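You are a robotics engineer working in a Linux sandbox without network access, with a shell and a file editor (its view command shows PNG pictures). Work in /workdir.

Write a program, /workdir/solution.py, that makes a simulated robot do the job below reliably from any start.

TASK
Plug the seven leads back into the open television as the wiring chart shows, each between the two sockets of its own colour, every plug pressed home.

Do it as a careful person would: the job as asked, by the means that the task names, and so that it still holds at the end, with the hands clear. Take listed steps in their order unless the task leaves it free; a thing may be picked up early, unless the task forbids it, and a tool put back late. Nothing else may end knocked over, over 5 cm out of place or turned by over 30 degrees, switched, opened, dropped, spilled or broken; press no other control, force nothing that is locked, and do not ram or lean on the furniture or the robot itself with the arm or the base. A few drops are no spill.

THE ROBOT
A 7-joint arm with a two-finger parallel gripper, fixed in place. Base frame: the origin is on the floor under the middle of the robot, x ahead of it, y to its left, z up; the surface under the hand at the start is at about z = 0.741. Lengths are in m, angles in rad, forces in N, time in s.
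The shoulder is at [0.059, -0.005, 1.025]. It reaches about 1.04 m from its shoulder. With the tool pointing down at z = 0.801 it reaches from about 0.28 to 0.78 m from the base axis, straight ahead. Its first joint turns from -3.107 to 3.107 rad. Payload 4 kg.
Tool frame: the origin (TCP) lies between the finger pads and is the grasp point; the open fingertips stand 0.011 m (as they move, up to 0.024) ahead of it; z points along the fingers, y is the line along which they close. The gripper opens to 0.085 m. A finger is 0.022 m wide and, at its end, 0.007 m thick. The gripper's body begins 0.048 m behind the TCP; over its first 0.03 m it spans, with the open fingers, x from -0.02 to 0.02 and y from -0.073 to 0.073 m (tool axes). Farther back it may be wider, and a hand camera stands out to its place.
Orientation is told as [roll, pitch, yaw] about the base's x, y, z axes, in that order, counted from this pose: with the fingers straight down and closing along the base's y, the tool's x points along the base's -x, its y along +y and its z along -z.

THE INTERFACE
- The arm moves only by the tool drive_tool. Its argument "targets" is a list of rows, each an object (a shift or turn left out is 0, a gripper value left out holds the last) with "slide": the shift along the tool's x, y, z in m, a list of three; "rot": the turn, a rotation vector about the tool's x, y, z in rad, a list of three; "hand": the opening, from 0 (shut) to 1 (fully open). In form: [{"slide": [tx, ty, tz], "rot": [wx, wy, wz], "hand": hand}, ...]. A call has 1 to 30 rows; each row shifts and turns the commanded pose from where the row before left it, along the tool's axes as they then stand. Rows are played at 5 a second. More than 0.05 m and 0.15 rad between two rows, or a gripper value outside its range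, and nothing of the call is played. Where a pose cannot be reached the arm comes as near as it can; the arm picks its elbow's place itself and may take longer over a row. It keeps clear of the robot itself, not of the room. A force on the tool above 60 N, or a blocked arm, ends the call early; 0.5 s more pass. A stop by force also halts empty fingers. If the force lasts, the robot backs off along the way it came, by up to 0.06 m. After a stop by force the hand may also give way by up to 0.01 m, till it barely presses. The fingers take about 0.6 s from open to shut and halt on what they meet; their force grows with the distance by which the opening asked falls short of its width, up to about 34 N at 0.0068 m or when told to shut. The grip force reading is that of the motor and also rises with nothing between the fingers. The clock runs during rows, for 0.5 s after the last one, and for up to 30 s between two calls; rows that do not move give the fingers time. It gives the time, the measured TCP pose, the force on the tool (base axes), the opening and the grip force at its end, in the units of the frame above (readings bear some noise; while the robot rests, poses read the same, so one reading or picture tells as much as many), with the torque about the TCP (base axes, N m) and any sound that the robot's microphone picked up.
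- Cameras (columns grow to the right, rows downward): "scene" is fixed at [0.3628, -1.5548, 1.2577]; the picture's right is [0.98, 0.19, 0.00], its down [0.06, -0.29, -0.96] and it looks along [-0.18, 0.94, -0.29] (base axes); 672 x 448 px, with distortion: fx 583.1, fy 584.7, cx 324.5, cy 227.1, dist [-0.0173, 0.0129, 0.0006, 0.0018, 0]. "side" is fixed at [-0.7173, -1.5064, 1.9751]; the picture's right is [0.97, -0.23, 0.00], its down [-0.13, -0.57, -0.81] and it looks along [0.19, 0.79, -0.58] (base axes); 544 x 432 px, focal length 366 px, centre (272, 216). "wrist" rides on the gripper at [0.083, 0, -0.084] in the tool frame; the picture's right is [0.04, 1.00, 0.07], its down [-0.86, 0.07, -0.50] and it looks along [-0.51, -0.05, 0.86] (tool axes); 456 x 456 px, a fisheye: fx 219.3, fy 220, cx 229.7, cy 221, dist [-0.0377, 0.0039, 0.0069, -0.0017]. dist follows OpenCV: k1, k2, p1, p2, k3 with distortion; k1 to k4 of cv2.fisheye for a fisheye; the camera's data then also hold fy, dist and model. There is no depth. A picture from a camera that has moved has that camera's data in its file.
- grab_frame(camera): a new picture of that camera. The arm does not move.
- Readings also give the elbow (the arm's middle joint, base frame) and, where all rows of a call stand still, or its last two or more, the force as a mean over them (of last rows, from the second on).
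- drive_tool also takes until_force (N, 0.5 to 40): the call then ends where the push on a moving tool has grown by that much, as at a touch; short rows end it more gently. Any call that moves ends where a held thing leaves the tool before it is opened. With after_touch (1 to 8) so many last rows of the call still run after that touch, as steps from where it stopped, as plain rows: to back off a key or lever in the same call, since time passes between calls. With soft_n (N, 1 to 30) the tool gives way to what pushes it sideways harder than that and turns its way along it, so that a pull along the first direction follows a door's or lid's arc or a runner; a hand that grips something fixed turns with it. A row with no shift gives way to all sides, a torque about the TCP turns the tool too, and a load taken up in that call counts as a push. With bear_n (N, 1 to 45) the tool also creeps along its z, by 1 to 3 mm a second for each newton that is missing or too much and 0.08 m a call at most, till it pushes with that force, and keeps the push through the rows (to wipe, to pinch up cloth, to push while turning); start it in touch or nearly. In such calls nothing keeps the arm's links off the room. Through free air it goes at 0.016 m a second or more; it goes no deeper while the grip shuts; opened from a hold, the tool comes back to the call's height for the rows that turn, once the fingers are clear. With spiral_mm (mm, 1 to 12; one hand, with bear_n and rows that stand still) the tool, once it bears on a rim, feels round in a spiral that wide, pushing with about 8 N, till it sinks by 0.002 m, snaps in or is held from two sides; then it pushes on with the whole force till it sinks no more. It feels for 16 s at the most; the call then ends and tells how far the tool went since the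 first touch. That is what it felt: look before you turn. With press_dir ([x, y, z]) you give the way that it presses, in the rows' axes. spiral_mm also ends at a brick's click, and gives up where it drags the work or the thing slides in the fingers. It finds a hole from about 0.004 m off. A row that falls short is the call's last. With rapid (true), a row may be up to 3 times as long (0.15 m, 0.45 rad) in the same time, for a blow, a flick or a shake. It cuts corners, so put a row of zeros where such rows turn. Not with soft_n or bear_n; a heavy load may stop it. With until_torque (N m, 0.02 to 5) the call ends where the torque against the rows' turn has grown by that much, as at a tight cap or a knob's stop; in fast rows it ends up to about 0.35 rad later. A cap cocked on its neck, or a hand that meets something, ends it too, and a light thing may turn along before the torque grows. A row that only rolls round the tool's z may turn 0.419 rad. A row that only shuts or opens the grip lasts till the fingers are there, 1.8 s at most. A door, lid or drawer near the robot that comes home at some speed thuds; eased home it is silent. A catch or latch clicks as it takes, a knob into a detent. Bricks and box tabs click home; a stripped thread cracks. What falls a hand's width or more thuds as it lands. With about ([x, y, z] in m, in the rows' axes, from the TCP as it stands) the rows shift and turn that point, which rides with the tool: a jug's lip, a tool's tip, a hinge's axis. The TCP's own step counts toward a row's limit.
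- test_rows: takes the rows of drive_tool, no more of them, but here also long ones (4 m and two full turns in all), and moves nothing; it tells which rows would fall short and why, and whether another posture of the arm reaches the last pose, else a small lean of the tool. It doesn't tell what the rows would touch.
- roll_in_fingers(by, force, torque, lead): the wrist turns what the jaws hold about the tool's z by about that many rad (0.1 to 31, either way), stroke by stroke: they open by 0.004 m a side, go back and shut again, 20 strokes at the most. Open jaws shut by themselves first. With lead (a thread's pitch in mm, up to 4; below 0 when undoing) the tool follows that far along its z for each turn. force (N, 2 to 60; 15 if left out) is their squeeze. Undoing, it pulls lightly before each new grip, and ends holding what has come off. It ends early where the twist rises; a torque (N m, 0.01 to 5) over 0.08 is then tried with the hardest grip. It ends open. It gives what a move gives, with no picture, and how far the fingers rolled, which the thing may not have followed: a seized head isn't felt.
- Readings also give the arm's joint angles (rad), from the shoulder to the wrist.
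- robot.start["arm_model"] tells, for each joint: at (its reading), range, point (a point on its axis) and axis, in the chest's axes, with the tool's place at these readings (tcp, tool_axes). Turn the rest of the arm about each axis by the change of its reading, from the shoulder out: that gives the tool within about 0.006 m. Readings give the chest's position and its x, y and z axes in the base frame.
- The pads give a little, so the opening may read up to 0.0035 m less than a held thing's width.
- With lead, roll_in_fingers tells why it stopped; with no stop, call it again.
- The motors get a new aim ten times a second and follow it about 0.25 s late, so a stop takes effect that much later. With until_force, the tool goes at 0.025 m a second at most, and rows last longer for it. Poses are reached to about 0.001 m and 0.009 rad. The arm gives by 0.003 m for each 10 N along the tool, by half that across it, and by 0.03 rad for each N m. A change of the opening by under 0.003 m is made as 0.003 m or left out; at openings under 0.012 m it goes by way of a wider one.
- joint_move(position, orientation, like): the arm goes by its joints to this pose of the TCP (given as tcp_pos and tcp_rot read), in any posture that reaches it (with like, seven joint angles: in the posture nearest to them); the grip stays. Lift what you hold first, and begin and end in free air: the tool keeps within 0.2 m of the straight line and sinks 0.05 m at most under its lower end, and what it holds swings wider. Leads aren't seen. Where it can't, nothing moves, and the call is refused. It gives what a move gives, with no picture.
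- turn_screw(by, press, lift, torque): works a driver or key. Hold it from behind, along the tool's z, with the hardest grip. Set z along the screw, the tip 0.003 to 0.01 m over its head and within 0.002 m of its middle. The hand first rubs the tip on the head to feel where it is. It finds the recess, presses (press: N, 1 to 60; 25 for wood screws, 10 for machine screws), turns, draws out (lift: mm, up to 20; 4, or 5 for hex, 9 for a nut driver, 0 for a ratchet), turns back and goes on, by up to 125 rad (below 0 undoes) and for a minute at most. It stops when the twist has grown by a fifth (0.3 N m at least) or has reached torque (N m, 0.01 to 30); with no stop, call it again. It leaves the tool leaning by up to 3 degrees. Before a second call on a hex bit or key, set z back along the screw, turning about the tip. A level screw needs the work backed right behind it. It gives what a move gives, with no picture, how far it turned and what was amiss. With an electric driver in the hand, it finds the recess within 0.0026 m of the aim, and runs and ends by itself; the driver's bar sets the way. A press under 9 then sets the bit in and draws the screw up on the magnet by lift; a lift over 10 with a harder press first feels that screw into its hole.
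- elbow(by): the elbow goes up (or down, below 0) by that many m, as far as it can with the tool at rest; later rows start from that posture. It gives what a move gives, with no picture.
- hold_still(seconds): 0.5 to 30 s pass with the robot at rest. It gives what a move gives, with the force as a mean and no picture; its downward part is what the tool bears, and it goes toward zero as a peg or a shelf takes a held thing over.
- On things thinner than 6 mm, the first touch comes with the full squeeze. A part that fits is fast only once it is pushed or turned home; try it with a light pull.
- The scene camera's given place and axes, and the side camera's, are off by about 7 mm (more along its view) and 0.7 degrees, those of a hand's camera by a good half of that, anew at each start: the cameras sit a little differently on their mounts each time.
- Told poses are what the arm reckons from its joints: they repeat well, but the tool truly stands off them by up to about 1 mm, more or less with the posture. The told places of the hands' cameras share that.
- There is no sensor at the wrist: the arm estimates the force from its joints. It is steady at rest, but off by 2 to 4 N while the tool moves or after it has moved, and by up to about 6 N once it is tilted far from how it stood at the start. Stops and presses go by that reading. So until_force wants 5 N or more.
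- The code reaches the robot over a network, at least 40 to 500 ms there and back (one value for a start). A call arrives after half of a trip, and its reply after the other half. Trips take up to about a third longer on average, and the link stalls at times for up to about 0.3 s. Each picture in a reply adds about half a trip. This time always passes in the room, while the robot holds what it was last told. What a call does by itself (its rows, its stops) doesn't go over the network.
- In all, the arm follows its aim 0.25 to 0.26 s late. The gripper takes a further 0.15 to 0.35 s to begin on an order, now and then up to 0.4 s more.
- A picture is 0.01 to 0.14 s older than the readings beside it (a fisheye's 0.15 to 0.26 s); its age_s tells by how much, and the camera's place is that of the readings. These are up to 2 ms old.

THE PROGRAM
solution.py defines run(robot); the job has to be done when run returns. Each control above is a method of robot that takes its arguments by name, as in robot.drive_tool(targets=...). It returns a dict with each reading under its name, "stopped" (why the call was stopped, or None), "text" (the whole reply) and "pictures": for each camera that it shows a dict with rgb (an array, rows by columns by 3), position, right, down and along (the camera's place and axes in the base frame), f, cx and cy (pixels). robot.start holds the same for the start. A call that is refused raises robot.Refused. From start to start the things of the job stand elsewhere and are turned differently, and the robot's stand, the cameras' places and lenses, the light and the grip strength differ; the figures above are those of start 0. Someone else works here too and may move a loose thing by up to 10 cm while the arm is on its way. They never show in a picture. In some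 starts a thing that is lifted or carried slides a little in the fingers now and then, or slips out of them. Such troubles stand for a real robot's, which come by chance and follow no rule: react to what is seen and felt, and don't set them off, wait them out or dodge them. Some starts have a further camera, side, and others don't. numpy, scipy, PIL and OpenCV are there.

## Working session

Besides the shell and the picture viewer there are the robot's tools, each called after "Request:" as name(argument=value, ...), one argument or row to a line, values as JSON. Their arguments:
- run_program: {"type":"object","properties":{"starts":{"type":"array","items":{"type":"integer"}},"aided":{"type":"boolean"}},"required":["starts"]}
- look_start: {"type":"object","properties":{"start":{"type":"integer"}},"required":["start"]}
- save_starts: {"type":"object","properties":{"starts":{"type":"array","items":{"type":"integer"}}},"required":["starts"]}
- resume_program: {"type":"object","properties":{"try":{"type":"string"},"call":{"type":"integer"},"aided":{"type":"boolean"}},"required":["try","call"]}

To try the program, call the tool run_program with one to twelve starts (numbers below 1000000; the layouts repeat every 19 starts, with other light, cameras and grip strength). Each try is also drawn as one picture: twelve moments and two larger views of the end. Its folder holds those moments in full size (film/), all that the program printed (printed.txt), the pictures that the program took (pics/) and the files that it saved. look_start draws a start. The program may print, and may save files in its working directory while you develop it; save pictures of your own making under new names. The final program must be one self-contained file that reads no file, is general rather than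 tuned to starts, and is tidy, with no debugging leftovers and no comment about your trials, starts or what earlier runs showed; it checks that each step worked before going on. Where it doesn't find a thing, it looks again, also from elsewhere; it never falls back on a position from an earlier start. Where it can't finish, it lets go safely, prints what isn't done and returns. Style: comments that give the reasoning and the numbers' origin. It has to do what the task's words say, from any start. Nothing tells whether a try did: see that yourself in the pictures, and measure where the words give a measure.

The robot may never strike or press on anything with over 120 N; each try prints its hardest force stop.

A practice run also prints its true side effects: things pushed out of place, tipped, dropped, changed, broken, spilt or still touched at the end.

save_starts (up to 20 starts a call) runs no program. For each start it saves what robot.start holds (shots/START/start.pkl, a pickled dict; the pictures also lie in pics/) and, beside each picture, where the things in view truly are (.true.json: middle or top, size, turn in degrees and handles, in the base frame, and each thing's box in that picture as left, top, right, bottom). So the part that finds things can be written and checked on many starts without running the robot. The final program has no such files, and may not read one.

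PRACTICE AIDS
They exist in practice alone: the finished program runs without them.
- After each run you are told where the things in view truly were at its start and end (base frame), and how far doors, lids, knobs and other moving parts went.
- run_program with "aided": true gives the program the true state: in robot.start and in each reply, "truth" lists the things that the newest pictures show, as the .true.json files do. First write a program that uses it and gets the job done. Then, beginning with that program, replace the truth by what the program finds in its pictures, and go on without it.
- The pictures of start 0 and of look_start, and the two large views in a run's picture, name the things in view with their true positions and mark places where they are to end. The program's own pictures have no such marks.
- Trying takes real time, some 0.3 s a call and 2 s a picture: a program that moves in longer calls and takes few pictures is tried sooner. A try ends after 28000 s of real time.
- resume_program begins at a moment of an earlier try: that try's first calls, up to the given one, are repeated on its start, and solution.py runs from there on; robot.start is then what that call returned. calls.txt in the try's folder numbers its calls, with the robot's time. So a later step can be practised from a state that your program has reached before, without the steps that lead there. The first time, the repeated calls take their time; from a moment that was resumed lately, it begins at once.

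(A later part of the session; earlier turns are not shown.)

```bash
cd /workdir && grep -n "did not get over" runs/033_start126/printed.txt; awk '/^== green 1/{c++} c>=1 && c<=2' runs/033_start126/printed.txt | sed -E 's/ +/ /g' | cut -c1-260 | head -60; echo ...; grep -E '^==|lead:|   plan|snag|carry stop|slots|tv shift \[ *-?([0-9]{2}|[2-9])' runs/033_start126/printed.txt | sed -E 's/ +/ /g; s/ real.*//; s/stopped in row[^[]*//' | cut -c1-170 | head -50
```

```text
73:green lead: the arm did not get over its plug
81:green lead: the arm did not get over its plug
89:green lead: the arm did not get over its plug
97:green lead: the arm did not get over its plug
191:yellow lead: the arm did not get over its plug
== green 1 t 431.7 pic 45 call 190 real 489 cpu 158
 posture 0.15 26
 tv shift [-0.19 0.11 0. ] -0.0002
 found green 0.0 None [ -66. -240. -26.]
 seen green 3 [array([ -70.8, -245.2, -30.4])] None None
 fit 2 0.74 0.12 [ 516.11 -262.3 752.82]
 found yellow 0.62 [ -22. -293. -35.] None
 fit 2 0.55 0.11 [ 458.05 -283.07 753.12]
 found white 0.44 [ -83. -292. -35.] None
 plan 14.33 plug [ -66 -240] GROUND [153 -73] w 4 slant -59 g 1.82 tail 0.044 lean [-0.2 0. ] lying None yaw 1.3 orbit 1.72
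 posture -0.0096 33
 width 0.0 wanted 0.004 [ 1.7 -0.4 -0.6]
green lead: the fingers missed it
== green 1 t 485.8 pic 50 call 216 real 542 cpu 167
 posture 0.0 31
 tv shift [-0.04 0.1 0. ] -0.0001
 fit 2 0.34 0.56 [ 403.07 -198.03 783.43]
 fit 2 0.54 0.2 [ 556.22 -185.33 757.01]
 fit 2 0.52 0.2 [ 556.19 -185.4 757.05]
 found green 0.49 [ 42. -234. -31.] [ 37. -253. -27.]
 seen green 3 [array([ -66.3, -239.8, -25.8]), array([ 42.3, -233.9, -30.7])] [-59 30 0] TRUE-est [-0.2 -0.3 1.1] tilt 59
 fit 3 0.63 0.2 [ 556.04 -185.82 758.71]
 found green 0.57 [ 42. -234. -29.] [ 43. -236. -25.]
 seen green 3 [array([ 42.3, -233.9, -30.7]), array([ 42. , -234.3, -29. ])] [-57 31 3] TRUE-est [ 0.5 -0. -0.4] tilt 59
 plan 10.02 plug [ 42 -234] GROUND [ 68 -138] w 4 slant 73 g 1.05 tail 0.034 lean [-0. 0.] lying None yaw 0.31 orbit 0.51
 width 0.0023 wanted 0.004 [ 2.4 -0.9 2.6]
...
== green 0 t 84.1 pic 12 call 42
 plan 3.58 plug [298 376] socket [-25 -48] w 18 slant 27 g 1.95 tail 0 lean [ 0.5 -0. ] lying [ -71 -245] yaw 0.2 orbit None
green lead: the arm did not get over its plug
== green 0 t 137.7 pic 16 call 56
 plan 4.44 plug [298 376] socket [-25 -48] w 18 slant 27 g 1.95 tail 0 lean [0.5 0. ] lying [ -71 -245] yaw 0.21 orbit None
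green lead: the arm did not get over its plug
== green 0 t 163.8 pic 20 call 70
 plan 3.92 plug [298 376] socket [-25 -48] w 18 slant 27 g 1.95 tail 0 lean [0.5 0. ] lying [ -71 -245] yaw 0.2 orbit None
green lead: the arm did not get over its plug
== green 0 t 188.5 pic 24 call 84
 plan 4.92 plug [298 376] socket [-25 -48] w 18 slant 27 g 1.95 tail 0 lean [0.5 0. ] lying [ -71 -245] yaw 0.2 orbit None
green lead: the arm did not get over its plug
== green 0 t 214.3 pic 28 call 98
 plan 5.43 plug [ 44 430] GROUND [-60 410] w 12 slant -90 g 0.0 tail 0 lean [-0. -0.] lying [188 410] yaw 0.2 orbit None
== green 0 t 304.3 pic 34 call 130
 plan 5.27 plug [-60 409] socket [-25 -48] w 18 slant 36 g 1.85 tail 0 lean [ 0.6 -0. ] lying [ -71 -245] yaw -3.17 orbit None
== green 1 t 431.7 pic 45 call 190
 plan 14.33 plug [ -66 -240] GROUND [153 -73] w 4 slant -59 g 1.82 tail 0.044 lean [-0.2 0. ] lying None yaw 1.3 orbit 1.72
green lead: the fingers missed it
== green 1 t 485.8 pic 50 call 216
 plan 10.02 plug [ 42 -234] GROUND [ 68 -138] w 4 slant 73 g 1.05 tail 0.034 lean [-0. 0.] lying None yaw 0.31 orbit 0.51
== green 1 t 566.5 pic 58 call 252
 plan 5.44 plug [ 94 -156] socket [-98 35] w 18 slant 21 g 2.31 tail 0 lean [0.4 0. ] lying None yaw 0.0635 orbit 3.09
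== yellow 0 t 664.0 pic 66 call 301
 plan 3.56 plug [ 218 -248] socket [ -25 -105] w 18 slant 30 g 1.85 tail 0 lean [-0.5 0. ] lying [ 37 -259] yaw -3.33 orbit None
yellow lead: the arm did not get over its plug
== yellow 0 t 688.1 pic 70 call 315
yellow lead: its plug is not where it was expected
== yellow 0 t 711.9 pic 74 call 329
 plan 4.96 plug [ -22 -292] socket [ -25 -105] w 18 slant 36 g 2.38 tail 0 lean [ 0.6 -0. ] lying [ -86 -259] yaw 2.96 orbit None
== yellow 1 t 921.1 pic 91 call 416
 plan 5.31 plug [ -69 -271] socket [-98 -45] w 18 slant 33 g 2.11 tail 0 lean [ 0.5 -0. ] lying None yaw 1.24 orbit -1.96
 snag [-0. -0.55 0. ] [ 0.4 -5.1 -2.8] [-0.04 -0.05 0.12]
== red 0 t 1028.9 pic 100 call 473
 plan 4.75 plug [196 263] socket [30 62] w 18 slant 39 g 2.38 tail 0 lean [0.6 0. ] lying [-16 245] yaw 0.12 orbit None
== red 1 t 1127.1 pic 108 call 523
 plan 4.36 plug [ 0 250] socket [ 30 -48] w 18 slant 39 g 1.81 tail 0 lean [0.6 0. ] lying None yaw -1.44 orbit -3.33
== blue 0 t 1300.1 pic 125 call 608
 plan 8.85 plug [ -71 -349] socket [ 58 -100] w 18 slant -54 g 3.83 tail 0 lean [-0.8 -0. ] lying [ 120 -254] yaw 0.45 orbit None
== blue 1 t 1480.2 pic 142 call 697
 plan 4.05 plug [ 126 -264] socket [112 -10] w 18 slant 33 g 3.3 tail 0 lean [ 0.5 -0. ] lying None yaw 1.8 orbit 2.14
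 plan 12.28 plug [ 126 -264] GROUND [ 95 -310] w 18 slant 33 g 3.3 tail 0 lean [-0.1 0.7] lying None yaw -1.36 orbit -2.23
blue lead: its socket is not to be felt
== blue 1 t 1630.0 pic 151 call 786
 tv shift [8.79 0.32 0. ] 0.0046
 plan 7.59 plug [ 100 -238] socket [112 -10] w 18 slant 35 g 4.08 tail 0 lean [ 0.6 -0. ] lying None yaw 1.73 orbit 2.21
== pink 0 t 1728.0 pic 163 call 848
 plan 1.65 plug [208 347] socket [ 50 152] w 18 slant 30 g 1.85 tail 0 lean [0.5 0. ] lying [-11 306] yaw 0.0052 orbit None
== pink 1 t 1828.1 pic 171 call 899
 plan 2.69 plug [-14 302] socket [112 85] w 18 slant 24 g 0.96 tail 0 lean [ 0.4 -0. ] lying None yaw -1.36 orbit -2.86
```

```bash
cd /workdir && cat src/p4_arm.py
```

```text
# ---------------------------------------------------------------------------
# The arm
# ---------------------------------------------------------------------------

# Every joint mid-range: the hand points down from well above the bench, its camera ahead.
NEUTRAL = [0.0, 0.1, 0.0, 1.6, 0.0, 1.3, 0.0]
# With less bend than this, a small move of the hand swings the elbow far.
STRAIGHT_ELBOW = 0.25


class Setback(Exception):
    """A step did not work out."""


def in_steps(path, shift, angle):
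    """The poses after the first along a path, at most a shift and an angle apart."""
    steps = []
    for a, b in zip(path, path[1:]):
        distance, turned = a.gap(b)
        n = int(np.ceil(max(distance / shift, turned / angle, 1e-6)))
        steps += [a.toward(b, (i + 1) / n) for i in range(n)]
    return steps


def as_rows(poses):
    steps = [a.inverse() * b for a, b in zip(poses, poses[1:])]
    return [{'slide': step.p.tolist(), 'rot': rotvec(step.R).tolist()} for step in steps]


class Kinematics:
    """The told arm model, worked for many postures at once."""

    def __init__(self, start):
        model = start['arm_model']
        chest = Pose(start['chest position'], np.array(start['chest axes']).T)
        self.at = np.array(model['at'])
        self.low, self.high = np.array(model['range']).T
        self.points = chest.out(model['point'])
        self.axes = unit(np.array(model['axis']) @ chest.R.T)
        self.tool = chest * Pose(model['tcp'], np.array(model['tool_axes']).T)
        self.skew = np.cross(np.eye(3), self.axes[:, None])     # for Rodrigues' formula
        self.skew_twice = self.skew @ self.skew

    def spans(self, pose):
        """Whether the elbow can bend as a hand pose needs: a quick first test of reach."""
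        shoulder, elbow, wrist = self.points[1::2]
        upper, lower, span = np.linalg.norm(
            [elbow - shoulder, wrist - elbow, pose.out(self.tool.into(wrist)) - shoulder], axis=1)
        cosine = (span ** 2 - upper ** 2 - lower ** 2) / (2 * upper * lower)
        return np.cos(self.high[3] - 0.08) < cosine < np.cos(STRAIGHT_ELBOW + 0.08)

    def forward(self, q):
        """Tool place and axes, and a point on each joint's axis with its direction."""
        angle = (q - self.at)[..., None, None]
        spins = np.eye(3) + np.sin(angle) * self.skew + (1 - np.cos(angle)) * self.skew_twice
        R, point = np.tile(np.eye(3), (len(q), 1, 1)), np.tile(self.points[0], (len(q), 1))
        points, axes = [], []
        for j, link in enumerate(np.diff(np.vstack([self.points, self.tool.p]), axis=0)):
            points.append(point)
            axes.append(R @ self.axes[j])
            R = R @ spins[:, j]
            point = point + R @ link
        return point, R @ self.tool.R, np.stack(points, 1), np.stack(axes, 1)

    def step(self, q, pose):
        """One least-motion step toward a pose; also how far off it was before (m)."""
        p, R, points, axes = self.forward(q)
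        lever = 0.3         # the hand's length, to weigh turns against shifts
        error = np.hstack([pose.p - p, lever * rotvec(pose.R @ R.transpose(0, 2, 1))])
        J = np.concatenate([np.cross(axes, p[:, None] - points), lever * axes], -1)
        dq = (J @ np.linalg.solve(J.transpose(0, 2, 1) @ J + 1e-5 * np.eye(6), error[..., None]))
        dq = dq[..., 0] / np.maximum(np.abs(dq).max(1) / 0.5, 1)
        return q + dq, np.linalg.norm(error, axis=1)

    def postures(self, pose):
        """A spread of postures that reach a pose."""
        q = np.random.default_rng(0).uniform(self.low, self.high, (60, 7)) * 0.8
        q[:, 0], q[:, 1] = azimuth(pose.p) + 0.5 * q[:, 0], 0.6 * np.abs(q[:, 1])
        for _ in range(25):
            q, off = self.step(q, pose)
            q = np.clip(q, self.low + 0.05, self.high - 0.05)
        return q[off < MM]

    def margins(self, q, path, room):
        """For each starting posture, the least room (rad) that is left along a path.

        The arm follows rows by least joint motion, so where it ends up can be foreseen, except
        close to a straight wrist. Below 0 the path fails. 1 cm off an obstacle counts 0.1 rad.
        """
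        margin = np.full(len(q), 0.5)
        for pose in in_steps(path, 0.03, 0.1):
            if not (margin > -0.05).any():
                break
            before, (q, _) = q, self.step(q, pose)
            points = self.forward(q)[2]
            margin = np.min([margin, (q - self.low).min(1), (self.high - q).min(1),
                             0.5 - np.abs(q - before).max(1), 0.1 + 0.5 * np.abs(q[:, 5]),
                             q[:, 3] - STRAIGHT_ELBOW, 10 * room.arm_clearance(points, pose)], 0)
        return margin


class Arm:
    """Moves the robot and keeps its last readings."""

    def __init__(self, robot):
        self.robot, self.state = robot, robot.start
        self.kinematics = Kinematics(robot.start)
        self.mount = np.zeros(6)    # how far the wrist camera sits off its told place
        self.sounds = ''            # what has been heard lately

    @property
    def pose(self):
        return Pose(self.state['tcp_pos'], tool_axes(self.state['tcp_rot']))

    @property
    def joints(self):
        return np.array(self.state['joint angles'])

    @property
    def opening(self):
        return self.state['grip_width']

    @property
    def holds(self):
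        # Shut pads read nothing when they are empty, and 2 mm on a cord.
        return self.opening > MM

    @property
    def force(self):
        return np.array(self.state['ft_force'])

    def drive(self, rows, **options):
        """Plays rows; False if something stopped them."""
        try:
            self.state = self.robot.drive_tool(targets=rows, **options)
        except self.robot.Refused as refusal:
            raise Setback(f'a move was refused ({refusal})') from refusal
        self.sounds += str(self.state.get('heard') or '')
        return not self.state['stopped']

    def follow(self, path, pace=1.0, guard=None):
        """Goes through poses in straight lines; False if stopped, as by 'guard' newtons more."""
        steps = in_steps([self.pose] + path, 0.045 * pace, 0.14 * pace)     # within a row's limits
        rows = as_rows([self.pose] + steps)
        options = {'until_force': guard} if guard else {}
        if not all(self.drive(rows[i:i + 30], **options) for i in range(0, len(rows), 30)):
            return False
        # A row out of reach falls short without a word.
        distance, angle = self.pose.gap(path[-1])
        return distance < 0.015 and angle < 0.06

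    def grip(self, opening):
        self.drive([{'hand': min(opening / 0.085, 1.0)}, {}])

    def look(self):
        # A fisheye picture is up to 0.26 s old, so the hand has to stand that long first.
        self.drive([{}])
        picture = self.robot.grab_frame(camera='wrist')['pictures']['wrist']
        return View(picture, self.pose, self.opening, self.mount)

    def margin_from_here(self, path, room):
        return self.kinematics.margins(self.joints[None], [self.pose] + path, room)[0]

    def postures_for(self, path, room):
        """(margin, posture) for starting a path from above: roomy and near ones first."""
        above = room.above(path[0])
        q = self.kinematics.postures(above)
        if not len(q):
            return []
        margins = self.kinematics.margins(q, [above] + path, room)
        merit = np.minimum(margins, 0.35) * (1 - 0.08 * np.abs(q - self.joints).max(1))
        return [(margins[k], q[k]) for k in np.argsort(-merit) if margins[k] > 0]

    def move_joints(self, pose, posture):
        """Goes by the joints to a pose, in a posture like the given one; False if refused."""
        try:
            self.state = self.robot.joint_move(
                position=pose.p.tolist(), orientation=tool_rpy(pose.R).tolist(), like=list(posture))
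        except self.robot.Refused:
            DBG('   refused', posture)
            return False
        return True

    def change_posture(self, posture, room):
        """Goes by the joints to a posture, unless the hand would sweep the cords or the chart."""
        p, R = self.kinematics.forward(np.linspace(self.joints, posture, 12))[:2]
        swing = list(map(Pose, p, R))
        aloft = room.raised(self.pose).gap(self.pose)[0] < 0.06
        return aloft and room.passable(swing) and self.move_joints(swing[-1], posture)

    def get_ready(self, path, room):
        """Takes the empty hand to a path's start, in a posture that can follow all of it."""
        def direct():
            way = room.way(self.pose, path[0])
            clear = room.passable([self.pose] + way)
            return self.margin_from_here(way + path, room) if clear else -1, way

        margin, way = direct()
        if margin < 0.15:
            better = [q for m, q in self.postures_for(path, room) if m > 1.3 * margin]
            DBG('   posture', margin, len(better))
            if better:
                self.rise(room)
                if not any(self.change_posture(q, room) for q in better[:6]):
                    self.change_posture(NEUTRAL, room)
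                    self.change_posture(better[0], room)
                margin, way = direct()
        # The arm has a joint to spare, with which it gets round a limit that it only grazes.
        return margin > -0.05 and self.follow(way)

    def rise(self, room):
        """Goes up to travelling height, or as far as the joints allow."""
        for share, top in itertools.product((1, 0.6, 0.3), (room.above, room.raised)):
            up = self.pose.toward(top(self.pose), share)
            if self.margin_from_here([up], room) > 0 and room.passable([self.pose, up]):
                return self.follow([up])
        # Left to itself the arm comes as near as it can, and its spare joint may get it there.
        up = room.raised(self.pose)
        return room.passable([self.pose, up]) and self.follow([up], 0.5, 15)
```

```bash
cd /workdir && sed -n '66,104p;184,192p' runs/033_start126/printed.txt | sed -E 's/ +/ /g' | cut -c1-200; sed -n '50,72p' runs/033_start126/calls.txt | tr '\n' ';'; echo; cat src/p5_plan.py; cat d.py
```

```text
== green 0 t 84.1 pic 12 call 42 real 192 cpu 119
 tv shift [-0.26 -0.02 0. ] 0.0003
 fit 3 0.67 0.13 [588.14 475.02 752.74]
 found green 0.55 [298. 376. -35.] None
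 seen green 3 [array([298.9, 376.1, -35.5]), array([297.8, 375.9, -34.5])] [-12 0 0] TRUE-est [-0. 0.4 0.2] tilt 90
 plan 3.58 plug [298 376] socket [-25 -48] w 18 slant 27 g 1.95 tail 0 lean [ 0.5 -0. ] lying [ -71 -245] yaw 0.2 orbit None
 posture -0.0681 17
green lead: the arm did not get over its plug
== green 0 t 137.7 pic 16 call 56 real 222 cpu 124
 tv shift [-0.02 -0.07 0. ] 0.0003
 fit 3 0.7 0.12 [587.99 474.9 752.8 ]
 found green 0.59 [298. 376. -34.] None
 seen green 3 [array([297.8, 375.9, -34.5]), array([297.6, 375.8, -34.5])] [-12 0 0] TRUE-est [0.1 0.5 0.2] tilt 90
 plan 4.44 plug [298 376] socket [-25 -48] w 18 slant 27 g 1.95 tail 0 lean [0.5 0. ] lying [ -71 -245] yaw 0.21 orbit None
 posture -0.0755 16
green lead: the arm did not get over its plug
== green 0 t 163.8 pic 20 call 70 real 241 cpu 129
 tv shift [-0.37 -0.44 0. ] 0.0001
 fit 3 0.67 0.12 [587.95 475.1 752.67]
 found green 0.55 [298. 376. -35.] None
 seen green 3 [array([297.6, 375.8, -34.5]), array([297.7, 376. , -34.6])] [-12 0 0] TRUE-est [0.1 0.3 0.3] tilt 90
 plan 3.92 plug [298 376] socket [-25 -48] w 18 slant 27 g 1.95 tail 0 lean [0.5 0. ] lying [ -71 -245] yaw 0.2 orbit None
 posture -0.0906 16
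green lead: the arm did not get over its plug
== green 0 t 188.5 pic 24 call 84 real 260 cpu 134
 tv shift [-0.22 -0.33 0. ] 0.0001
 fit 3 0.69 0.12 [588.09 475.08 752.72]
 found green 0.57 [298. 376. -35.] None
 seen green 3 [array([297.7, 376. , -34.6]), array([297.8, 376. , -34.5])] [-11 0 0] TRUE-est [0. 0.3 0.2] tilt 90
 plan 4.92 plug [298 376] socket [-25 -48] w 18 slant 27 g 1.95 tail 0 lean [0.5 0. ] lying [ -71 -245] yaw 0.2 orbit None
 posture -0.11 17
green lead: the arm did not get over its plug
== green 0 t 214.3 pic 28 call 98 real 280 cpu 140
 tv shift [-0.33 0.15 0. ] 0.0003
 posture -0.0503 41
 fit 2 0.81 0.11 [331.33 439.19 753.02]
 found green 0.7 [ 44. 430. -35.] None
 seen green 3 [array([ 43.8, 429.7, -35. ]), array([ 44.2, 429.9, -34.7])] [168 0 0] TRUE-est [ 0.5 0.6 -0.2] tilt 90
 plan 5.43 plug [ 44 430] GROUND [-60 410] w 12 slant -90 g 0.0 tail 0 lean [-0. -0.] lying [188 410] yaw 0.2 orbit None
== yellow 0 t 664.0 pic 66 call 301 real 713 cpu 188
 tv shift [-0.18 -0.3 0. ] 0.0002
 fit 3 0.35 0.1 [ 725.98 -139.09 753.3 ]
 found yellow 0.25 [ 218. -248. -34.] None
 seen yellow 3 [array([ 218. , -248.3, -34.6]), array([ 217.7, -248.4, -34.2])] [11 0 0] TRUE-est [ 0.5 -0.2 -0.1] tilt 90
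 plan 3.56 plug [ 218 -248] socket [ -25 -105] w 18 slant 30 g 1.85 tail 0 lean [-0.5 0. ] lying [ 37 -259] yaw -3.33 orbit None
 posture -0.0917 22
yellow lead: the arm did not get over its plug
== yellow 0 t 688.1 pic 70 call 315 real 734 cpu 194
50 128.3 s drive_tool;51 128.5 s grab_frame;52 130.2 s drive_tool;53 131.3 s drive_tool;54 131.5 s grab_frame;55 136.1 s drive_tool;56 137.7 s drive_tool;57 142.1 s drive_tool;58 143.0 s drive_tool;59 143.2 s grab_frame;60 149.1 s drive_tool;61 150.0 s drive_tool;62 150.2 s grab_frame;63 152.7 s drive_tool;64 154.3 s drive_tool;65 154.6 s grab_frame;66 156.4 s drive_tool;67 157.4 s drive_tool;68 157.6 s grab_frame;69 162.2 s drive_tool;70 163.8 s drive_tool;71 168.2 s drive_tool;72 169.1 s drive_tool;
# ---------------------------------------------------------------------------
# Planning
# ---------------------------------------------------------------------------

# Heights over the sockets: the empty hand travels over the finished leads, and a carried lead's
# free plug clears the seated plugs.
TRAVEL_HEIGHT, CARRY_HEIGHT = 0.17, 0.25
# A finished lead arches this high over its plugs: a 0.22 m cord across about 0.1 m.
ARCH_HEIGHT = 0.08
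# A plug is brought to a stand this far over the place where it is to go.
HOVER = 0.03


def arch(a, b, bulge):
    angle = np.linspace(0, np.pi, 13)[:, None]
    return a + (b - a) * (1 - np.cos(angle)) / 2 + bulge * np.sin(angle)


def passing(a, b, points):
    """Seen from above, how far the line from a to b passes from some points."""
    offsets = np.linspace(a, b, 30)[:, None] - points
    return np.linalg.norm(offsets[..., :2], axis=-1).min(initial=1)


def upright(R):
    return shortest_turn(R[:, 2], -UP) @ R


def lean_of(pose):
    """The level direction in which the hand leans, fading out under 20 degrees of lean."""
    across = unit(np.cross(UP, pose.R[:, 1]))
    return np.clip(-3 * pose.R[:, 2] @ across, -1, 1) * across


def eased(pose):
    """The hand turned as suits the wrist up high: pointing down, and outward when far out."""
    tilt = np.clip(2.5 * (np.hypot(*pose.p[:2]) - 0.55), 0, 0.7)
    z = np.sin(tilt) * heading(azimuth(pose.p)) - np.cos(tilt) * UP
    return Pose(pose.p, shortest_turn(-UP, z) @ upright(pose.R))


class Room:
    """What the hand and arm have to keep off: bench, television, chart, plugs and cords."""

    CELL, HALF = 2 * MM, np.array([0.5, 0.8])

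    def __init__(self, tv, chart):
        self.chart = chart
        self.bench = tv     # where the television first lay, which tells where the bench ends
        self.hull = np.vstack([box_surface(*box, 0.03) for box in hand_boxes(0.04)])
        self.lay_tv(tv)

    def lay_tv(self, tv):
        self.tv, self.bare = tv, np.float32(ground_height(plane_grid(*self.HALF, self.CELL), tv))
        self.furnish([])

    def furnish(self, leads, in_hand=None, without=()):
        """Puts in the leads, but not the cord of the one in hand, nor the plugs 'without'."""
        heights, cords, strewn = self.bare.copy(), [np.zeros((0, 3))], [np.zeros((0, 3))]
        for lead in leads:
            plugs = [self.tv.inverse() * plug for plug in lead.loose if plug not in without]
            if lead.done:
                cords.append(arch(*(SOCKETS[lead.sockets] + 0.03 * UP), ARCH_HEIGHT * UP))
            elif lead.cord and lead is not in_hand:
                (cords if lead.seated else strewn).append(self.tv.into(lead.cord.points))
            elif lead.seated and plugs and lead is not in_hand:
                # With one end loose the arch is lower, and may have fallen to either side.
                a, b = SOCKETS[lead.seated[0]] + 0.045 * UP, plugs[0].out((-0.03, 0, 0))
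                aside = 0.03 * unit(np.cross(b - a, UP))
                cords += [arch(a, b, 0.04 * UP + k * aside) for k in (-1, 0, 1)]
            # A seated plug stands 20 mm high; its boot and the stiff end of the cord add 10.
            plugs += [Pose(SOCKETS[k] + 0.02 * UP, attitude(0, np.pi / 2)) for k in lead.seated]
            for plug in plugs:
                corners = plug.out(CORNERS * BODY_HALF)
                outline = cv2.convexHull(np.round(self._cells(corners)).astype(np.int32))
                cv2.fillConvexPoly(heights, outline, float(corners[:, 2].max()))
        for points in map(finely, strewn[1:]):
            # Pads may graze a cord on the ground, as long as they do not get it between them.
            cells = self._index(points)
            tops = np.maximum(points[:, 2] - 2 * MM, self.bare[cells] + 3 * MM)
            np.maximum.at(heights, cells, tops)
        self.heights = cv2.dilate(np.maximum(heights, self.bare), np.ones((3, 3)))
        self.arches, self.strewn = self.tv.out(np.vstack(cords)), self.tv.out(np.vstack(strewn))

    def _cells(self, local):
        return ((local[..., :2] + self.HALF) / self.CELL)[..., ::-1]

    def _index(self, local):
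        j, i = np.moveaxis(np.round(self._cells(local)).astype(int), -1, 0)
        return np.clip(i, 0, self.bare.shape[0] - 1), np.clip(j, 0, self.bare.shape[1] - 1)

    def air_under(self, points):
        local = self.tv.into(points)
        return local[..., 2] - self.heights[self._index(local)]

    def air_under_cord(self, points):
        """As air_under, but with no leads, and with no bench in front of the television."""
        local = self.tv.into(points)
        air = local[..., 2] - self.bare[self._index(local)]
        return np.where(self.bench.into(points)[..., 0] < -0.155, np.maximum(air, CORD_RADIUS), air)

    def off_chart(self, points):
        """Distance to the wedge that the chart and its stand make, or to the wall behind it."""
        local = self.chart.into(points)
        behind = (points - self.chart.p) @ unit(self.chart.R[:, 0] * (1, 1, 0)) - 0.2
        wedge = np.max([local[..., 2], np.abs(local[..., 1]) - CHART_HALF_WIDTH,
                        local[..., 0] - CHART_HEIGHT, behind], 0)
        return np.minimum(wedge, 0.42 - self.tv.into(points)[..., 0])

    def arm_clearance(self, joints, tool):
        """For each posture, how far the links from elbow to hand (5 cm radius) keep off things."""
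        elbow, wrist, flange = joints[:, 3], joints[:, 5], tool.out((0, 0, -0.2))
        points = np.stack([elbow + s * (wrist - elbow) for s in (0, 0.25, 0.5, 0.75, 1)]
                          + [(wrist + flange) / 2], 1)
        return np.minimum(self.air_under(points), self.off_chart(points)).min(1) - 0.06

    def hand_clearance(self, tool, opening):
        """How far the pads, and the rest of the hand, keep off things."""
        pads, rest = (tool.out(points) for points in hand_points(round(opening, 3)))
        return (self.air_under(pads).min(),
                min(self.air_under(rest).min(), self.off_chart(tool.out(self.hull)).min() - 0.008))

    def passable(self, path):
        """Whether the hand stays off the chart all along a path."""
        points = np.array([pose.out(self.hull) for pose in in_steps(path, 0.03, 0.2)])
        return self.off_chart(points).min() > 0.01

    def brushing(self, path):
        """The share of an arch by which the hand presses into finished leads along a path."""
        boxes = hand_boxes(0.03) + np.array([-0.008, 0.008])[:, None]
        touched = np.zeros(len(self.arches), bool)
        for pose in in_steps(path, 0.02, 0.2):
            local = pose.into(self.arches)[:, None]
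            touched |= ((local > boxes[:, 0]) & (local < boxes[:, 1])).all(-1).any(-1)
        return touched.sum() / 13

    def raised(self, pose):
        lowest = self.tv.into(pose.out(self.hull))[:, 2].min()
        return pose.shifted(max(TRAVEL_HEIGHT - lowest, 0) * UP)

    def above(self, pose):
        """The pose at travelling height from which the hand comes down to this one."""
        top = self.raised(eased(pose))
        for _ in range(10):
            if self.off_chart(top.out(self.hull)).min() < 0.03:
                top = top.shifted(-0.02 * self.tv.R[:, 0])
        return top

    def way(self, a, b):
        """From a to b: straight where that is well clear of everything, else over the top."""
        points = np.array([pose.out(self.hull) for pose in in_steps([a, b], 0.03, 0.2)])
        distance, angle = a.gap(b)
        if distance < 0.25 and angle < 0.8 and self.air_under(points).min() > 0.02 \
                and not self.brushing([a, b]):
            return [b]
        return [self.above(a), self.above(b), b]


@functools.lru_cache(maxsize=None)
def hand_points(opening):
    boxes = hand_boxes(opening)
    return (np.vstack([box_surface(*box, 0.004) for box in boxes[:2]]),
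            np.vstack([box_surface(*box, 0.01) for box in boxes[2:]]))


# The hand's pose for taking a plug, the pose of what it then holds in the tool frame, the width
# that the pads close on, how far they open for it, how far behind the plug they take the cord, and
# by what angle the plug pointed toward one of them as they closed.
Grasp = collections.namedtuple('Grasp', 'cost plug tool held width opening tail swivel',
                               defaults=(0, 0))


def opening_for(tool, width, room):
    """The wider of two openings with which the hand fits round a plug or a cord, or None.

    A plug may roll as the hand comes down, so both leave room for its 22 mm diagonal.
    """
    if room.hand_clearance(tool, width)[0] > 0.5 * MM:
        for opening in (0.034, 0.027) if width > 0.01 else (0.024, 0.016):
            pads, rest = room.hand_clearance(tool, opening)
            if pads > 0.5 * MM and rest > 0.005:
                return opening
    return None


def hand_behind(plug, face, width, camera, slant, skew, swivel, rise):
    """The hand's pose on a plug: slanted against its axis toward a face, skewed about that axis,
    swivelled to the side, and with the middle of the fingertips 'rise' over the axis.
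    """
    up = turn(skew * plug.R[:, 0]) @ face
    along = turn(swivel * up) @ plug.R[:, 0]
    z = np.cos(slant) * along - np.sin(slant) * up
    x = camera * (np.sin(slant) * along + np.cos(slant) * up)
    # The leading corner of a pad (11 mm from its middle) stays 2.5 mm short of the body's
    # front, which comes to rest on the socket.
    end = plug.p + (BODY_HALF[0] - 0.0025 - 0.011 * np.sin(slant)) * along + rise * up
    return Pose(end - fingertip(width) * z, np.array([x, np.cross(z, x), z]).T)


def grasps(plug, room, spans):
    """Ways to take a plug from behind, by either pair of its faces, fit for plugging it in.

    The hand slants against the plug's axis: enough to keep its back off the ground now, and as
    little as may be, since it leans by as much over the socket. Up to 48 degrees the camera has
    room under it there; for a steeper slant the camera has to be on the side of the cord.
    """
    along = plug.R[:, 0]
    level = unit(UP - along[2] * along)
    for closing, side, (camera, least, most) in itertools.product(
            (1, 2), (1, -1), ((1, 18, 33), (1, 36, 48), (-1, 45, 66))):
        face, width = side * plug.R[:, 3 - closing], 2 * BODY_HALF[closing]
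        roll = np.arctan2(np.cross(face, level) @ along, face @ level)
        if abs(roll) > np.radians(65) and along[2] > -0.8:
            continue
        # The closing pads turn a plug flat, most readily onto its broad faces, so the hand need
        # not roll fully. The lower they reach past its axis, the less it can pivot between them.
        play = 0.25 if closing == 1 else 0.5
        skews = {np.clip(roll, -limit, limit) for limit in np.linspace(0, play, 4)}
        # A plug taken askew may stay so, which the camera cannot tell from the side of the cord.
        swivels = (0, 0.22, -0.22) if camera > 0 else (0, 0.1, -0.1)
        options = sorted(
            ((slant / 0.52) ** 2 + 2 * (skew / play) ** 2 + 2 * bool(swivel), slant, skew, swivel)
            for slant in np.radians(range(least, most + 1, 3))
            for skew in skews for swivel in swivels)
        best = None
        for cost, slant, skew, swivel in options:
            for rise in np.arange(np.floor(11 * np.cos(slant) - 1.5), -2.5, -1) * MM:
                tool = hand_behind(plug, face, width, camera, slant, skew, swivel, rise)
                promising = (best is None or cost < best.cost) and spans(tool)
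                opening = promising and opening_for(tool, width, room)
                if not opening:
                    break
< truncated lines 282-516 >
...nd = plan.grasp.tool, plan.home * plan.grasp.held.inverse()
    route = sum(plan.route(tool, plan.grasp.held, plan.home), [])
    return [tool.shifted(0.06 * UP), tool] + route + [end, end.shifted(0.04 * UP)]


def far_end(plug):
    """Where the other plug of a straight lead lies."""
    return plug.nudged([-CORD_LENGTH - 0.028, 0, 0, 0, 0, np.pi])


class Planner:
    """Chooses how the next plug of one lead is taken and where it goes."""

    def __init__(self, arm, room, leads, lead, only_aside=False):
        self.arm, self.room, self.leads, self.lead = arm, room, leads, lead
        self.only_aside, self.drapes = only_aside, {}

    def routes(self, cost, grasp, socket, home, drape=None):
        """The plans that bring a grasped plug to a pose, one for each way of turning."""
        lead, tool, end = self.lead, grasp.tool, home * grasp.held.inverse()
        # A lead that lies across this one slides off where the lifted cord is steep, but is
        # carried along on the level stretch behind the held plug.
        cost += grasp.cost + sum(100 * max(0.13 - np.linalg.norm(place - tool.p), 0)
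                                 for place in lead.burdens)
        for yaw in both_ways(azimuth(upright(end.R)[:, 0]) - azimuth(upright(tool.R)[:, 0])):
            plan = Plan(cost + 0.2 * abs(yaw), grasp, socket, home, None, None, False)
            if lead.seated:
                anchor = self.room.tv.out(SOCKETS[lead.seated[0]])
                for orbit in both_ways(azimuth(home.p - anchor) - azimuth(tool.p - anchor)):
                    # An arch swung round is twisted by twice that angle, less the plug's turn.
                    twist = ((2 * orbit - yaw) / 4) ** 2 + 3 * max(abs(orbit) - np.pi, 0)
                    yield plan._replace(cost=plan.cost + twist, route=functools.partial(
                        tethered_route, anchor=anchor, orbit=orbit, yaw=yaw, tail=grasp.tail))
            else:
                others = [other.p for other in lead.loose if other is not grasp.plug]
                trail = others[0] if others else (tool * grasp.held).out((-CORD_LENGTH / 2, 0, 0))
                corner = pinning_corner(lead, self.room.tv)
                route = functools.partial(free_route, room=self.room, trail=trail, corner=corner,
                                          landing=drape.landing, yaw=yaw)
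                yield plan._replace(lying=drape.lying, route=route, pinned=corner is not None)

    def forecast(self, first, lying):
        """What it will cost to plug in the second plug from where it is to lie.

        Since that is only roughly known, it counts half.
        """
        later = copy.copy(self.lead)
        later.moved([lying])
        later.seated, later.misses = [first], 0
        leads = [later if lead is self.lead else lead for lead in self.leads]
        sequel = Planner(self.arm, copy.copy(self.room), leads, later).direct_plan()
        return 0.5 * (min(sequel.cost, DETOUR) if sequel else DETOUR) - 3

    def drape(self, first, fall):
        """The best way to lay the lead out from a first socket, the second plug's turn included."""
        if (first, fall) not in self.drapes:
            second = sum(self.lead.sockets) - first
            drape = min(drapes(first, second, fall, self.room), key=lambda way: way.cost)
            if drape.cost < DETOUR:
                drape = drape._replace(cost=drape.cost + self.forecast(first, drape.lying))
            self.drapes[first, fall] = drape
        return self.drapes[first, fall]

    def to_sockets(self, ways):
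        tv, free = self.room.tv, [k for k in self.lead.sockets if k not in self.lead.seated]
        for socket, grasp, flip in itertools.product(free, ways, (0, 1)):
            home = seat(tv, socket, flip)
            if self.lead.seated:
                yield from self.routes(0, grasp, socket, home)
                continue
            pointing = (home * grasp.held.inverse()).R[:, 2] @ tv.R[:, 0]
            falls = [fall for fall in (1, -1) if fall * pointing > -0.1]
            drape = max((self.drape(socket, fall) for fall in falls), key=lambda way: way.cost)
            yield from self.routes(drape.cost + len(falls) - 1, grasp, socket, home, drape)

    def laid(self, grasp, place):
        """The pose in which to let go of what is held, for the plug to lie at a place."""
        taken = grasp.tool * grasp.held if grasp.tail else grasp.plug
        _, pitch, roll = Rotation.from_matrix(taken.R).as_euler('ZYX')
        flatter = np.clip(pitch, 0, 0.3 if grasp.tail else 0.5)
        R = attitude(azimuth(place.R[:, 0]), np.clip(flatter, pitch - 0.6, pitch + 0.6), roll)
        home = put_on_ground(Pose(place.out((-0.9 * grasp.tail, 0, 0)), R), self.room)
        pads, rest = self.room.hand_clearance(home * grasp.held.inverse(), grasp.width + 0.01)
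        lacking = 0.002 - min(pads, rest - 0.003)       # the height that the opened hand needs
        return home.shifted(np.clip(lacking, 0.002 + 0.2 * grasp.tail, 0.04) * UP)

    def to_ground(self, ways):
        """Plans that lay a plug where it is easy to take."""
        lead, room, round_anchor = self.lead, self.room, []
        if ways and lead.seated:
            first = lead.seated[0]
            found = perches(ways[0].plug, first, lead.paint.length, room)
            for cost, place, lying in sorted(found, key=lambda perch: perch[0])[:12]:
                round_anchor.append((cost + self.forecast(first, lying), place))
        for grasp in ways:
            places = [(cost + 3.0 * (place.gap(grasp.plug)[0] < 0.04), place)
                      for cost, place in round_anchor or berths(grasp.tool.p, room)]
            for cost, place in sorted(places, key=lambda place: place[0])[:8]:
                drape = Drape(0, far_end(place).out((0.045, 0, 0)), far_end(place))
                home = self.laid(grasp, place)
                yield from self.routes(lead.detour + cost, grasp, None, home, drape)

    def choose(self, plans, margin_of):
        """The cheapest plan that the hand has room for and the arm can follow, or None."""
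        room, misses, best = self.room, self.lead.misses, None
        # What has failed is not simply done again: each miss blurs the costs some more.
        random = np.random.default_rng(misses)
        blur = collections.defaultdict(lambda: random.uniform(0, min(0.7 * misses, 4)))
        plans = [plan._replace(cost=plan.cost + blur[id(plan.grasp)] + blur[id(plan.home)])
                 for plan in plans]
        for plan in sorted(plans, key=lambda plan: plan.cost)[:300]:
            if best and plan.cost > best.cost - 0.1:
                break
            path = path_of(plan)
            if room.hand_clearance(path[-2], plan.grasp.width + 0.01)[1] < 0.003:
                continue
            cost = plan.cost + 2 * room.brushing(path)
            if (best is None or cost < best.cost) and room.passable(path):
                margin = margin_of(path)
                cost += 15 * max(0.2 - margin, 0)
                if margin > 0.04 and (best is None or cost < best.cost):
                    best = plan._replace(cost=cost)
        return best

    def firm_grasps(self):
        lead, ways = self.lead, []
        for plug in [] if lead.hidden else lead.loose:
            self.room.furnish(self.leads, lead, [plug])
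            ways += grasps(plug, self.room, self.arm.kinematics.spans)
        return self.in_reach(ways)

    def all_grasps(self):
        lead, ways = self.lead, []
        for plug in lead.loose:
            self.room.furnish(self.leads, lead)
            if lead.cord and pinning_corner(lead, self.room.tv) is None:
                ways += pinches(plug, lead.cord, self.room)
            self.room.furnish(self.leads, lead, [plug])
            ways += [] if lead.hidden else hauls(plug, self.room)
        return self.firm_grasps() + self.in_reach(ways)

    def in_reach(self, ways):
        self.room.furnish(self.leads, self.lead, self.lead.loose)
        return [way for way in ways if self.arm.postures_for([way.tool], self.room)]

    def best_margin(self, path):
        return max([-1] + [margin for margin, _ in self.arm.postures_for(path, self.room)])

    def direct_plan(self):
        return self.choose(self.to_sockets(self.firm_grasps()), self.best_margin)

    def plan(self):
        """The best plan for the empty hand, or None."""
        # Freeing a pinned lead shifts the sockets, which then have to be looked at anew.
        pinned = pinning_corner(self.lead, self.room.tv) is not None
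        direct = None if self.only_aside or pinned else self.direct_plan()
        if direct and direct.cost < self.lead.detour:
            return direct
        detour = self.choose(self.to_ground(self.all_grasps()), self.best_margin)
        return min(filter(None, (direct, detour)), key=lambda plan: plan.cost, default=None)

    def plan_on(self, plans):
        """The best of these plans for the hand that already holds the plug, or None."""
        return self.choose(plans, lambda path: self.arm.margin_from_here(path[2:], self.room))


from core import *
import pickle,sys,time,os
from mont import mont
np.set_printoptions(precision=4,suppress=True,linewidth=200)
def loadv(run,m=np.zeros(6)):
    L=pickle.load(open(run+'/log.pkl','rb')); vs=[]
    for d in L:
        if 'wrist' not in d['pictures']: vs.append(None); continue
        v=View(d['pictures']['wrist'],Pose(d['state']['tcp_pos'],tool_axes(d['state']['tcp_rot'])),d['state']['grip_width'],m); v.truth=d.get('truth'); vs.append(v)
    return vs
def u8(a): return np.clip(a,0,255).astype(np.uint8).copy()
def overlay(v,pose,paint,half=55,sc=1.5,place=None):
    c=CloseUp(v,pose.p if place is None else place,paint); im=cv2.resize(u8(c.sharp[100-half:100+half,100-half:100+half,:3]),None,fx=sc,fy=sc,interpolation=cv2.INTER_CUBIC)
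    for mid,h in ((0,BODY_HALF),(TIP_MIDDLE,paint.tip_half)):
        q=(c.project(pose.p[None],pose.R[None],mid+CORNERS*h)[0]-(100-half)+0.5)*sc-0.5
        eye=pose.into(c.eye)-mid; vis=((eye[FACE_AXES]*FACE_SIDES-h[FACE_AXES])>0).any(1)
        for (i,j),w in zip(EDGES,vis):
            if w: cv2.line(im,(q[i]*16).astype(int),(q[j]*16).astype(int),(255,0,255),1,cv2.LINE_AA,4)
    return im
def ypr(P):
    a=Rotation.from_matrix(P.R).as_euler('ZYX',degrees=True); a[2]=(a[2]+45)%180-45; return np.round(a,1)
def scene(s):
    p,R,m,cp,cR,col=pickle.load(open('v/scenes.pkl','rb'))[s]; vs=loadv(f'runs/007_start{s}',m); tv=Pose(p,R)
    for v in vs: v.blank_chart(Pose(cp,cR))
    b=bench_tint(vs,tv); P={n:Paint(n,{k:c[1] for k,c in col.items()},b) for n in COLOURS}
    return tv,m,Pose(cp,cR),col,P,vs
import glob
def unp(x):
    if isinstance(x,(tuple,list)) and len(x)==3 and isinstance(x[0],str) and x[0]=='Pose': return Pose(x[1],x[2])
    if isinstance(x,(list,tuple)): return [unp(y) for y in x]
    if isinstance(x,dict): return {k:unp(v) for k,v in x.items()}
    return x
class Run:
    def __init__(s,name):
        s.name=name; s.dir='runs/'+name; s.L=pickle.load(open(s.dir+'/log.pkl','rb')); s.ev=[unp(e) for e in s.L['events']]
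        s.files=sorted(glob.glob(s.dir+'/pics/*_wrist.png'),key=lambda f:int(os.path.basename(f).split('_')[0]))[1:]
        e=s.ev[0]; s.tv,s.chart,s.mount,s.wiring,s.bench=e['tv'],e['chart'],e['mount'],e['wiring'],e['bench']; s.P={}
    def paint(s,n):
        if n not in s.P: s.P[n]=Paint(n,{k:c[1] for k,c in s.wiring.items()},s.bench)
        return s.P[n]
    def rgb(s,i): return cv2.imread(s.files[i])[...,::-1]
    def view(s,i):
        d=s.L['pics'][i]; v=View(dict(d['pictures']['wrist'],rgb=s.rgb(i)),Pose(d['state']['tcp_pos'],tool_axes(d['state']['tcp_rot'])),d['state']['grip_width'],s.mount)
        v.truth=d['truth']; return v
    def truth(s,i,name,pose):
        T=[t for t in s.L['pics'][i]['truth'] or [] if t['name']==name+' plug']
        return min(T,key=lambda t:np.linalg.norm(t['centre']-pose.p)) if T else None
    def events(s,tag): return [e for e in s.ev if e['tag']==tag]
def lab(im,t):
    im=u8(im); cv2.putText(im,t,(2,12),cv2.FONT_HERSHEY_SIMPLEX,0.45,(255,255,255),1,cv2.LINE_AA); return im
class FakeRobot:
    Refused=Exception
    def __init__(s,start): s.start=start
def job_at(r,pic):
    """Job state as of a picture number, from the events."""
    job=Job(FakeRobot(r.L['start'])); job.arm.mount=r.mount; sc=job.scout; sc.room=Room(r.tv,r.chart)
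    job.arm.state=dict(r.L['start'],**r.L['pics'][pic]['state'])
    sc.leads=[Lead(n,list(p),None) for n,(p,_) in r.wiring.items()]; L={l.name:l for l in sc.leads}
    for e in r.ev:
        if e['pic']>pic: break
        if e['tag']=='press': sock=int(np.linalg.norm(sc.room.tv.out(SOCKETS)-e['home'].p,axis=1).argmin())
        if e['tag']=='pushed' and e['snapped']:
            l=[l for l in sc.leads if sock in l.sockets][0]; l.seated=list(set(l.seated+[sock])); l.loose=[]
        if e['tag']=='inspect': L[e['name']].seated=list(e['seated']); L[e['name']].loose=list(e['found'])
        if e['tag']=='state':
            sc.room=Room(e['tv'],r.chart)
            for n,(se,lo,mi) in e['leads'].items(): L[n].seated,L[n].loose,L[n].misses=list(se),list(lo),mi
    return job,L
def why(job,lead):
    room=job.room; P=Planner(job.arm,room,job.scout.leads,lead); firm,rough=[],[]
    for plug in lead.loose:
        room.furnish(P.leads,lead,[plug]); firm+=grasps(plug,room,job.arm.kinematics.spans); rough+=hauls(plug,room)
        print(' plug',plug.p,(room.tv.into(plug.p)*1e3).round(),DBGypr(room.tv.inverse()*plug))
    room.furnish(P.leads,lead,lead.loose)
    f=lambda G:[(round(float(g.cost),1),round(g.width*1e3),round(np.degrees(np.arctan2(g.held.R[0,0],g.held.R[2,0])))) for g in G]
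    print(' firm',f(firm),'rough',f(rough))
    c=collections.defaultdict(list)
    for p in P.to_sockets(firm):
        path=path_of(p); key=(f([p.grasp])[0][2],tuple((-path[-2].R[:,2]@room.tv.R)[:2].round(1).tolist()),int(p.socket))
        if room.hand_clearance(path[-2],p.grasp.width+0.01)[1]<0.003: w='end'
        elif not room.passable(path): w='chart'
        elif not job.arm.postures_for(path[:2],room): w='reachG'
        elif not job.arm.postures_for(path[-2:-1],room): w='reachS'
        else:
            m=max([-1]+[m for m,_ in job.arm.postures_for(path,room)]); w=f'{p.cost:.0f}+{2*room.brushing(path):.1f}/{m:.2f}'
        if w not in c[key]: c[key].append(w)
    for k,v in c.items(): print('   ',*k,*v)
def draw_cord(im,v,pts,sc=1,col=(255,0,255)):
    for q in v.project(np.array(pts)): cv2.circle(im,tuple(((q+0.5)*sc-0.5).round().astype(int)),1,col,-1)
def surveyed(r):
    job,L=job_at(r,1); sc=job.scout; n=r.ev[0]['pic']
    m=min(e['pic']-e.get('n',0) for e in r.events('inspect'))
    vs=[r.view(i) for i in range(1,min(n+5,m))]
    for v in vs: v.blank_chart(r.chart)
    for l in sc.leads: l.paint=r.paint(l.name)
    sc.leads.sort(key=lambda lead: SOCKET_TURNS[lead.sockets].sum())
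    sc.bench_views=lambda k:[]; sc.search(vs); sc.overview=vs[0]
    return job,L,vs
```

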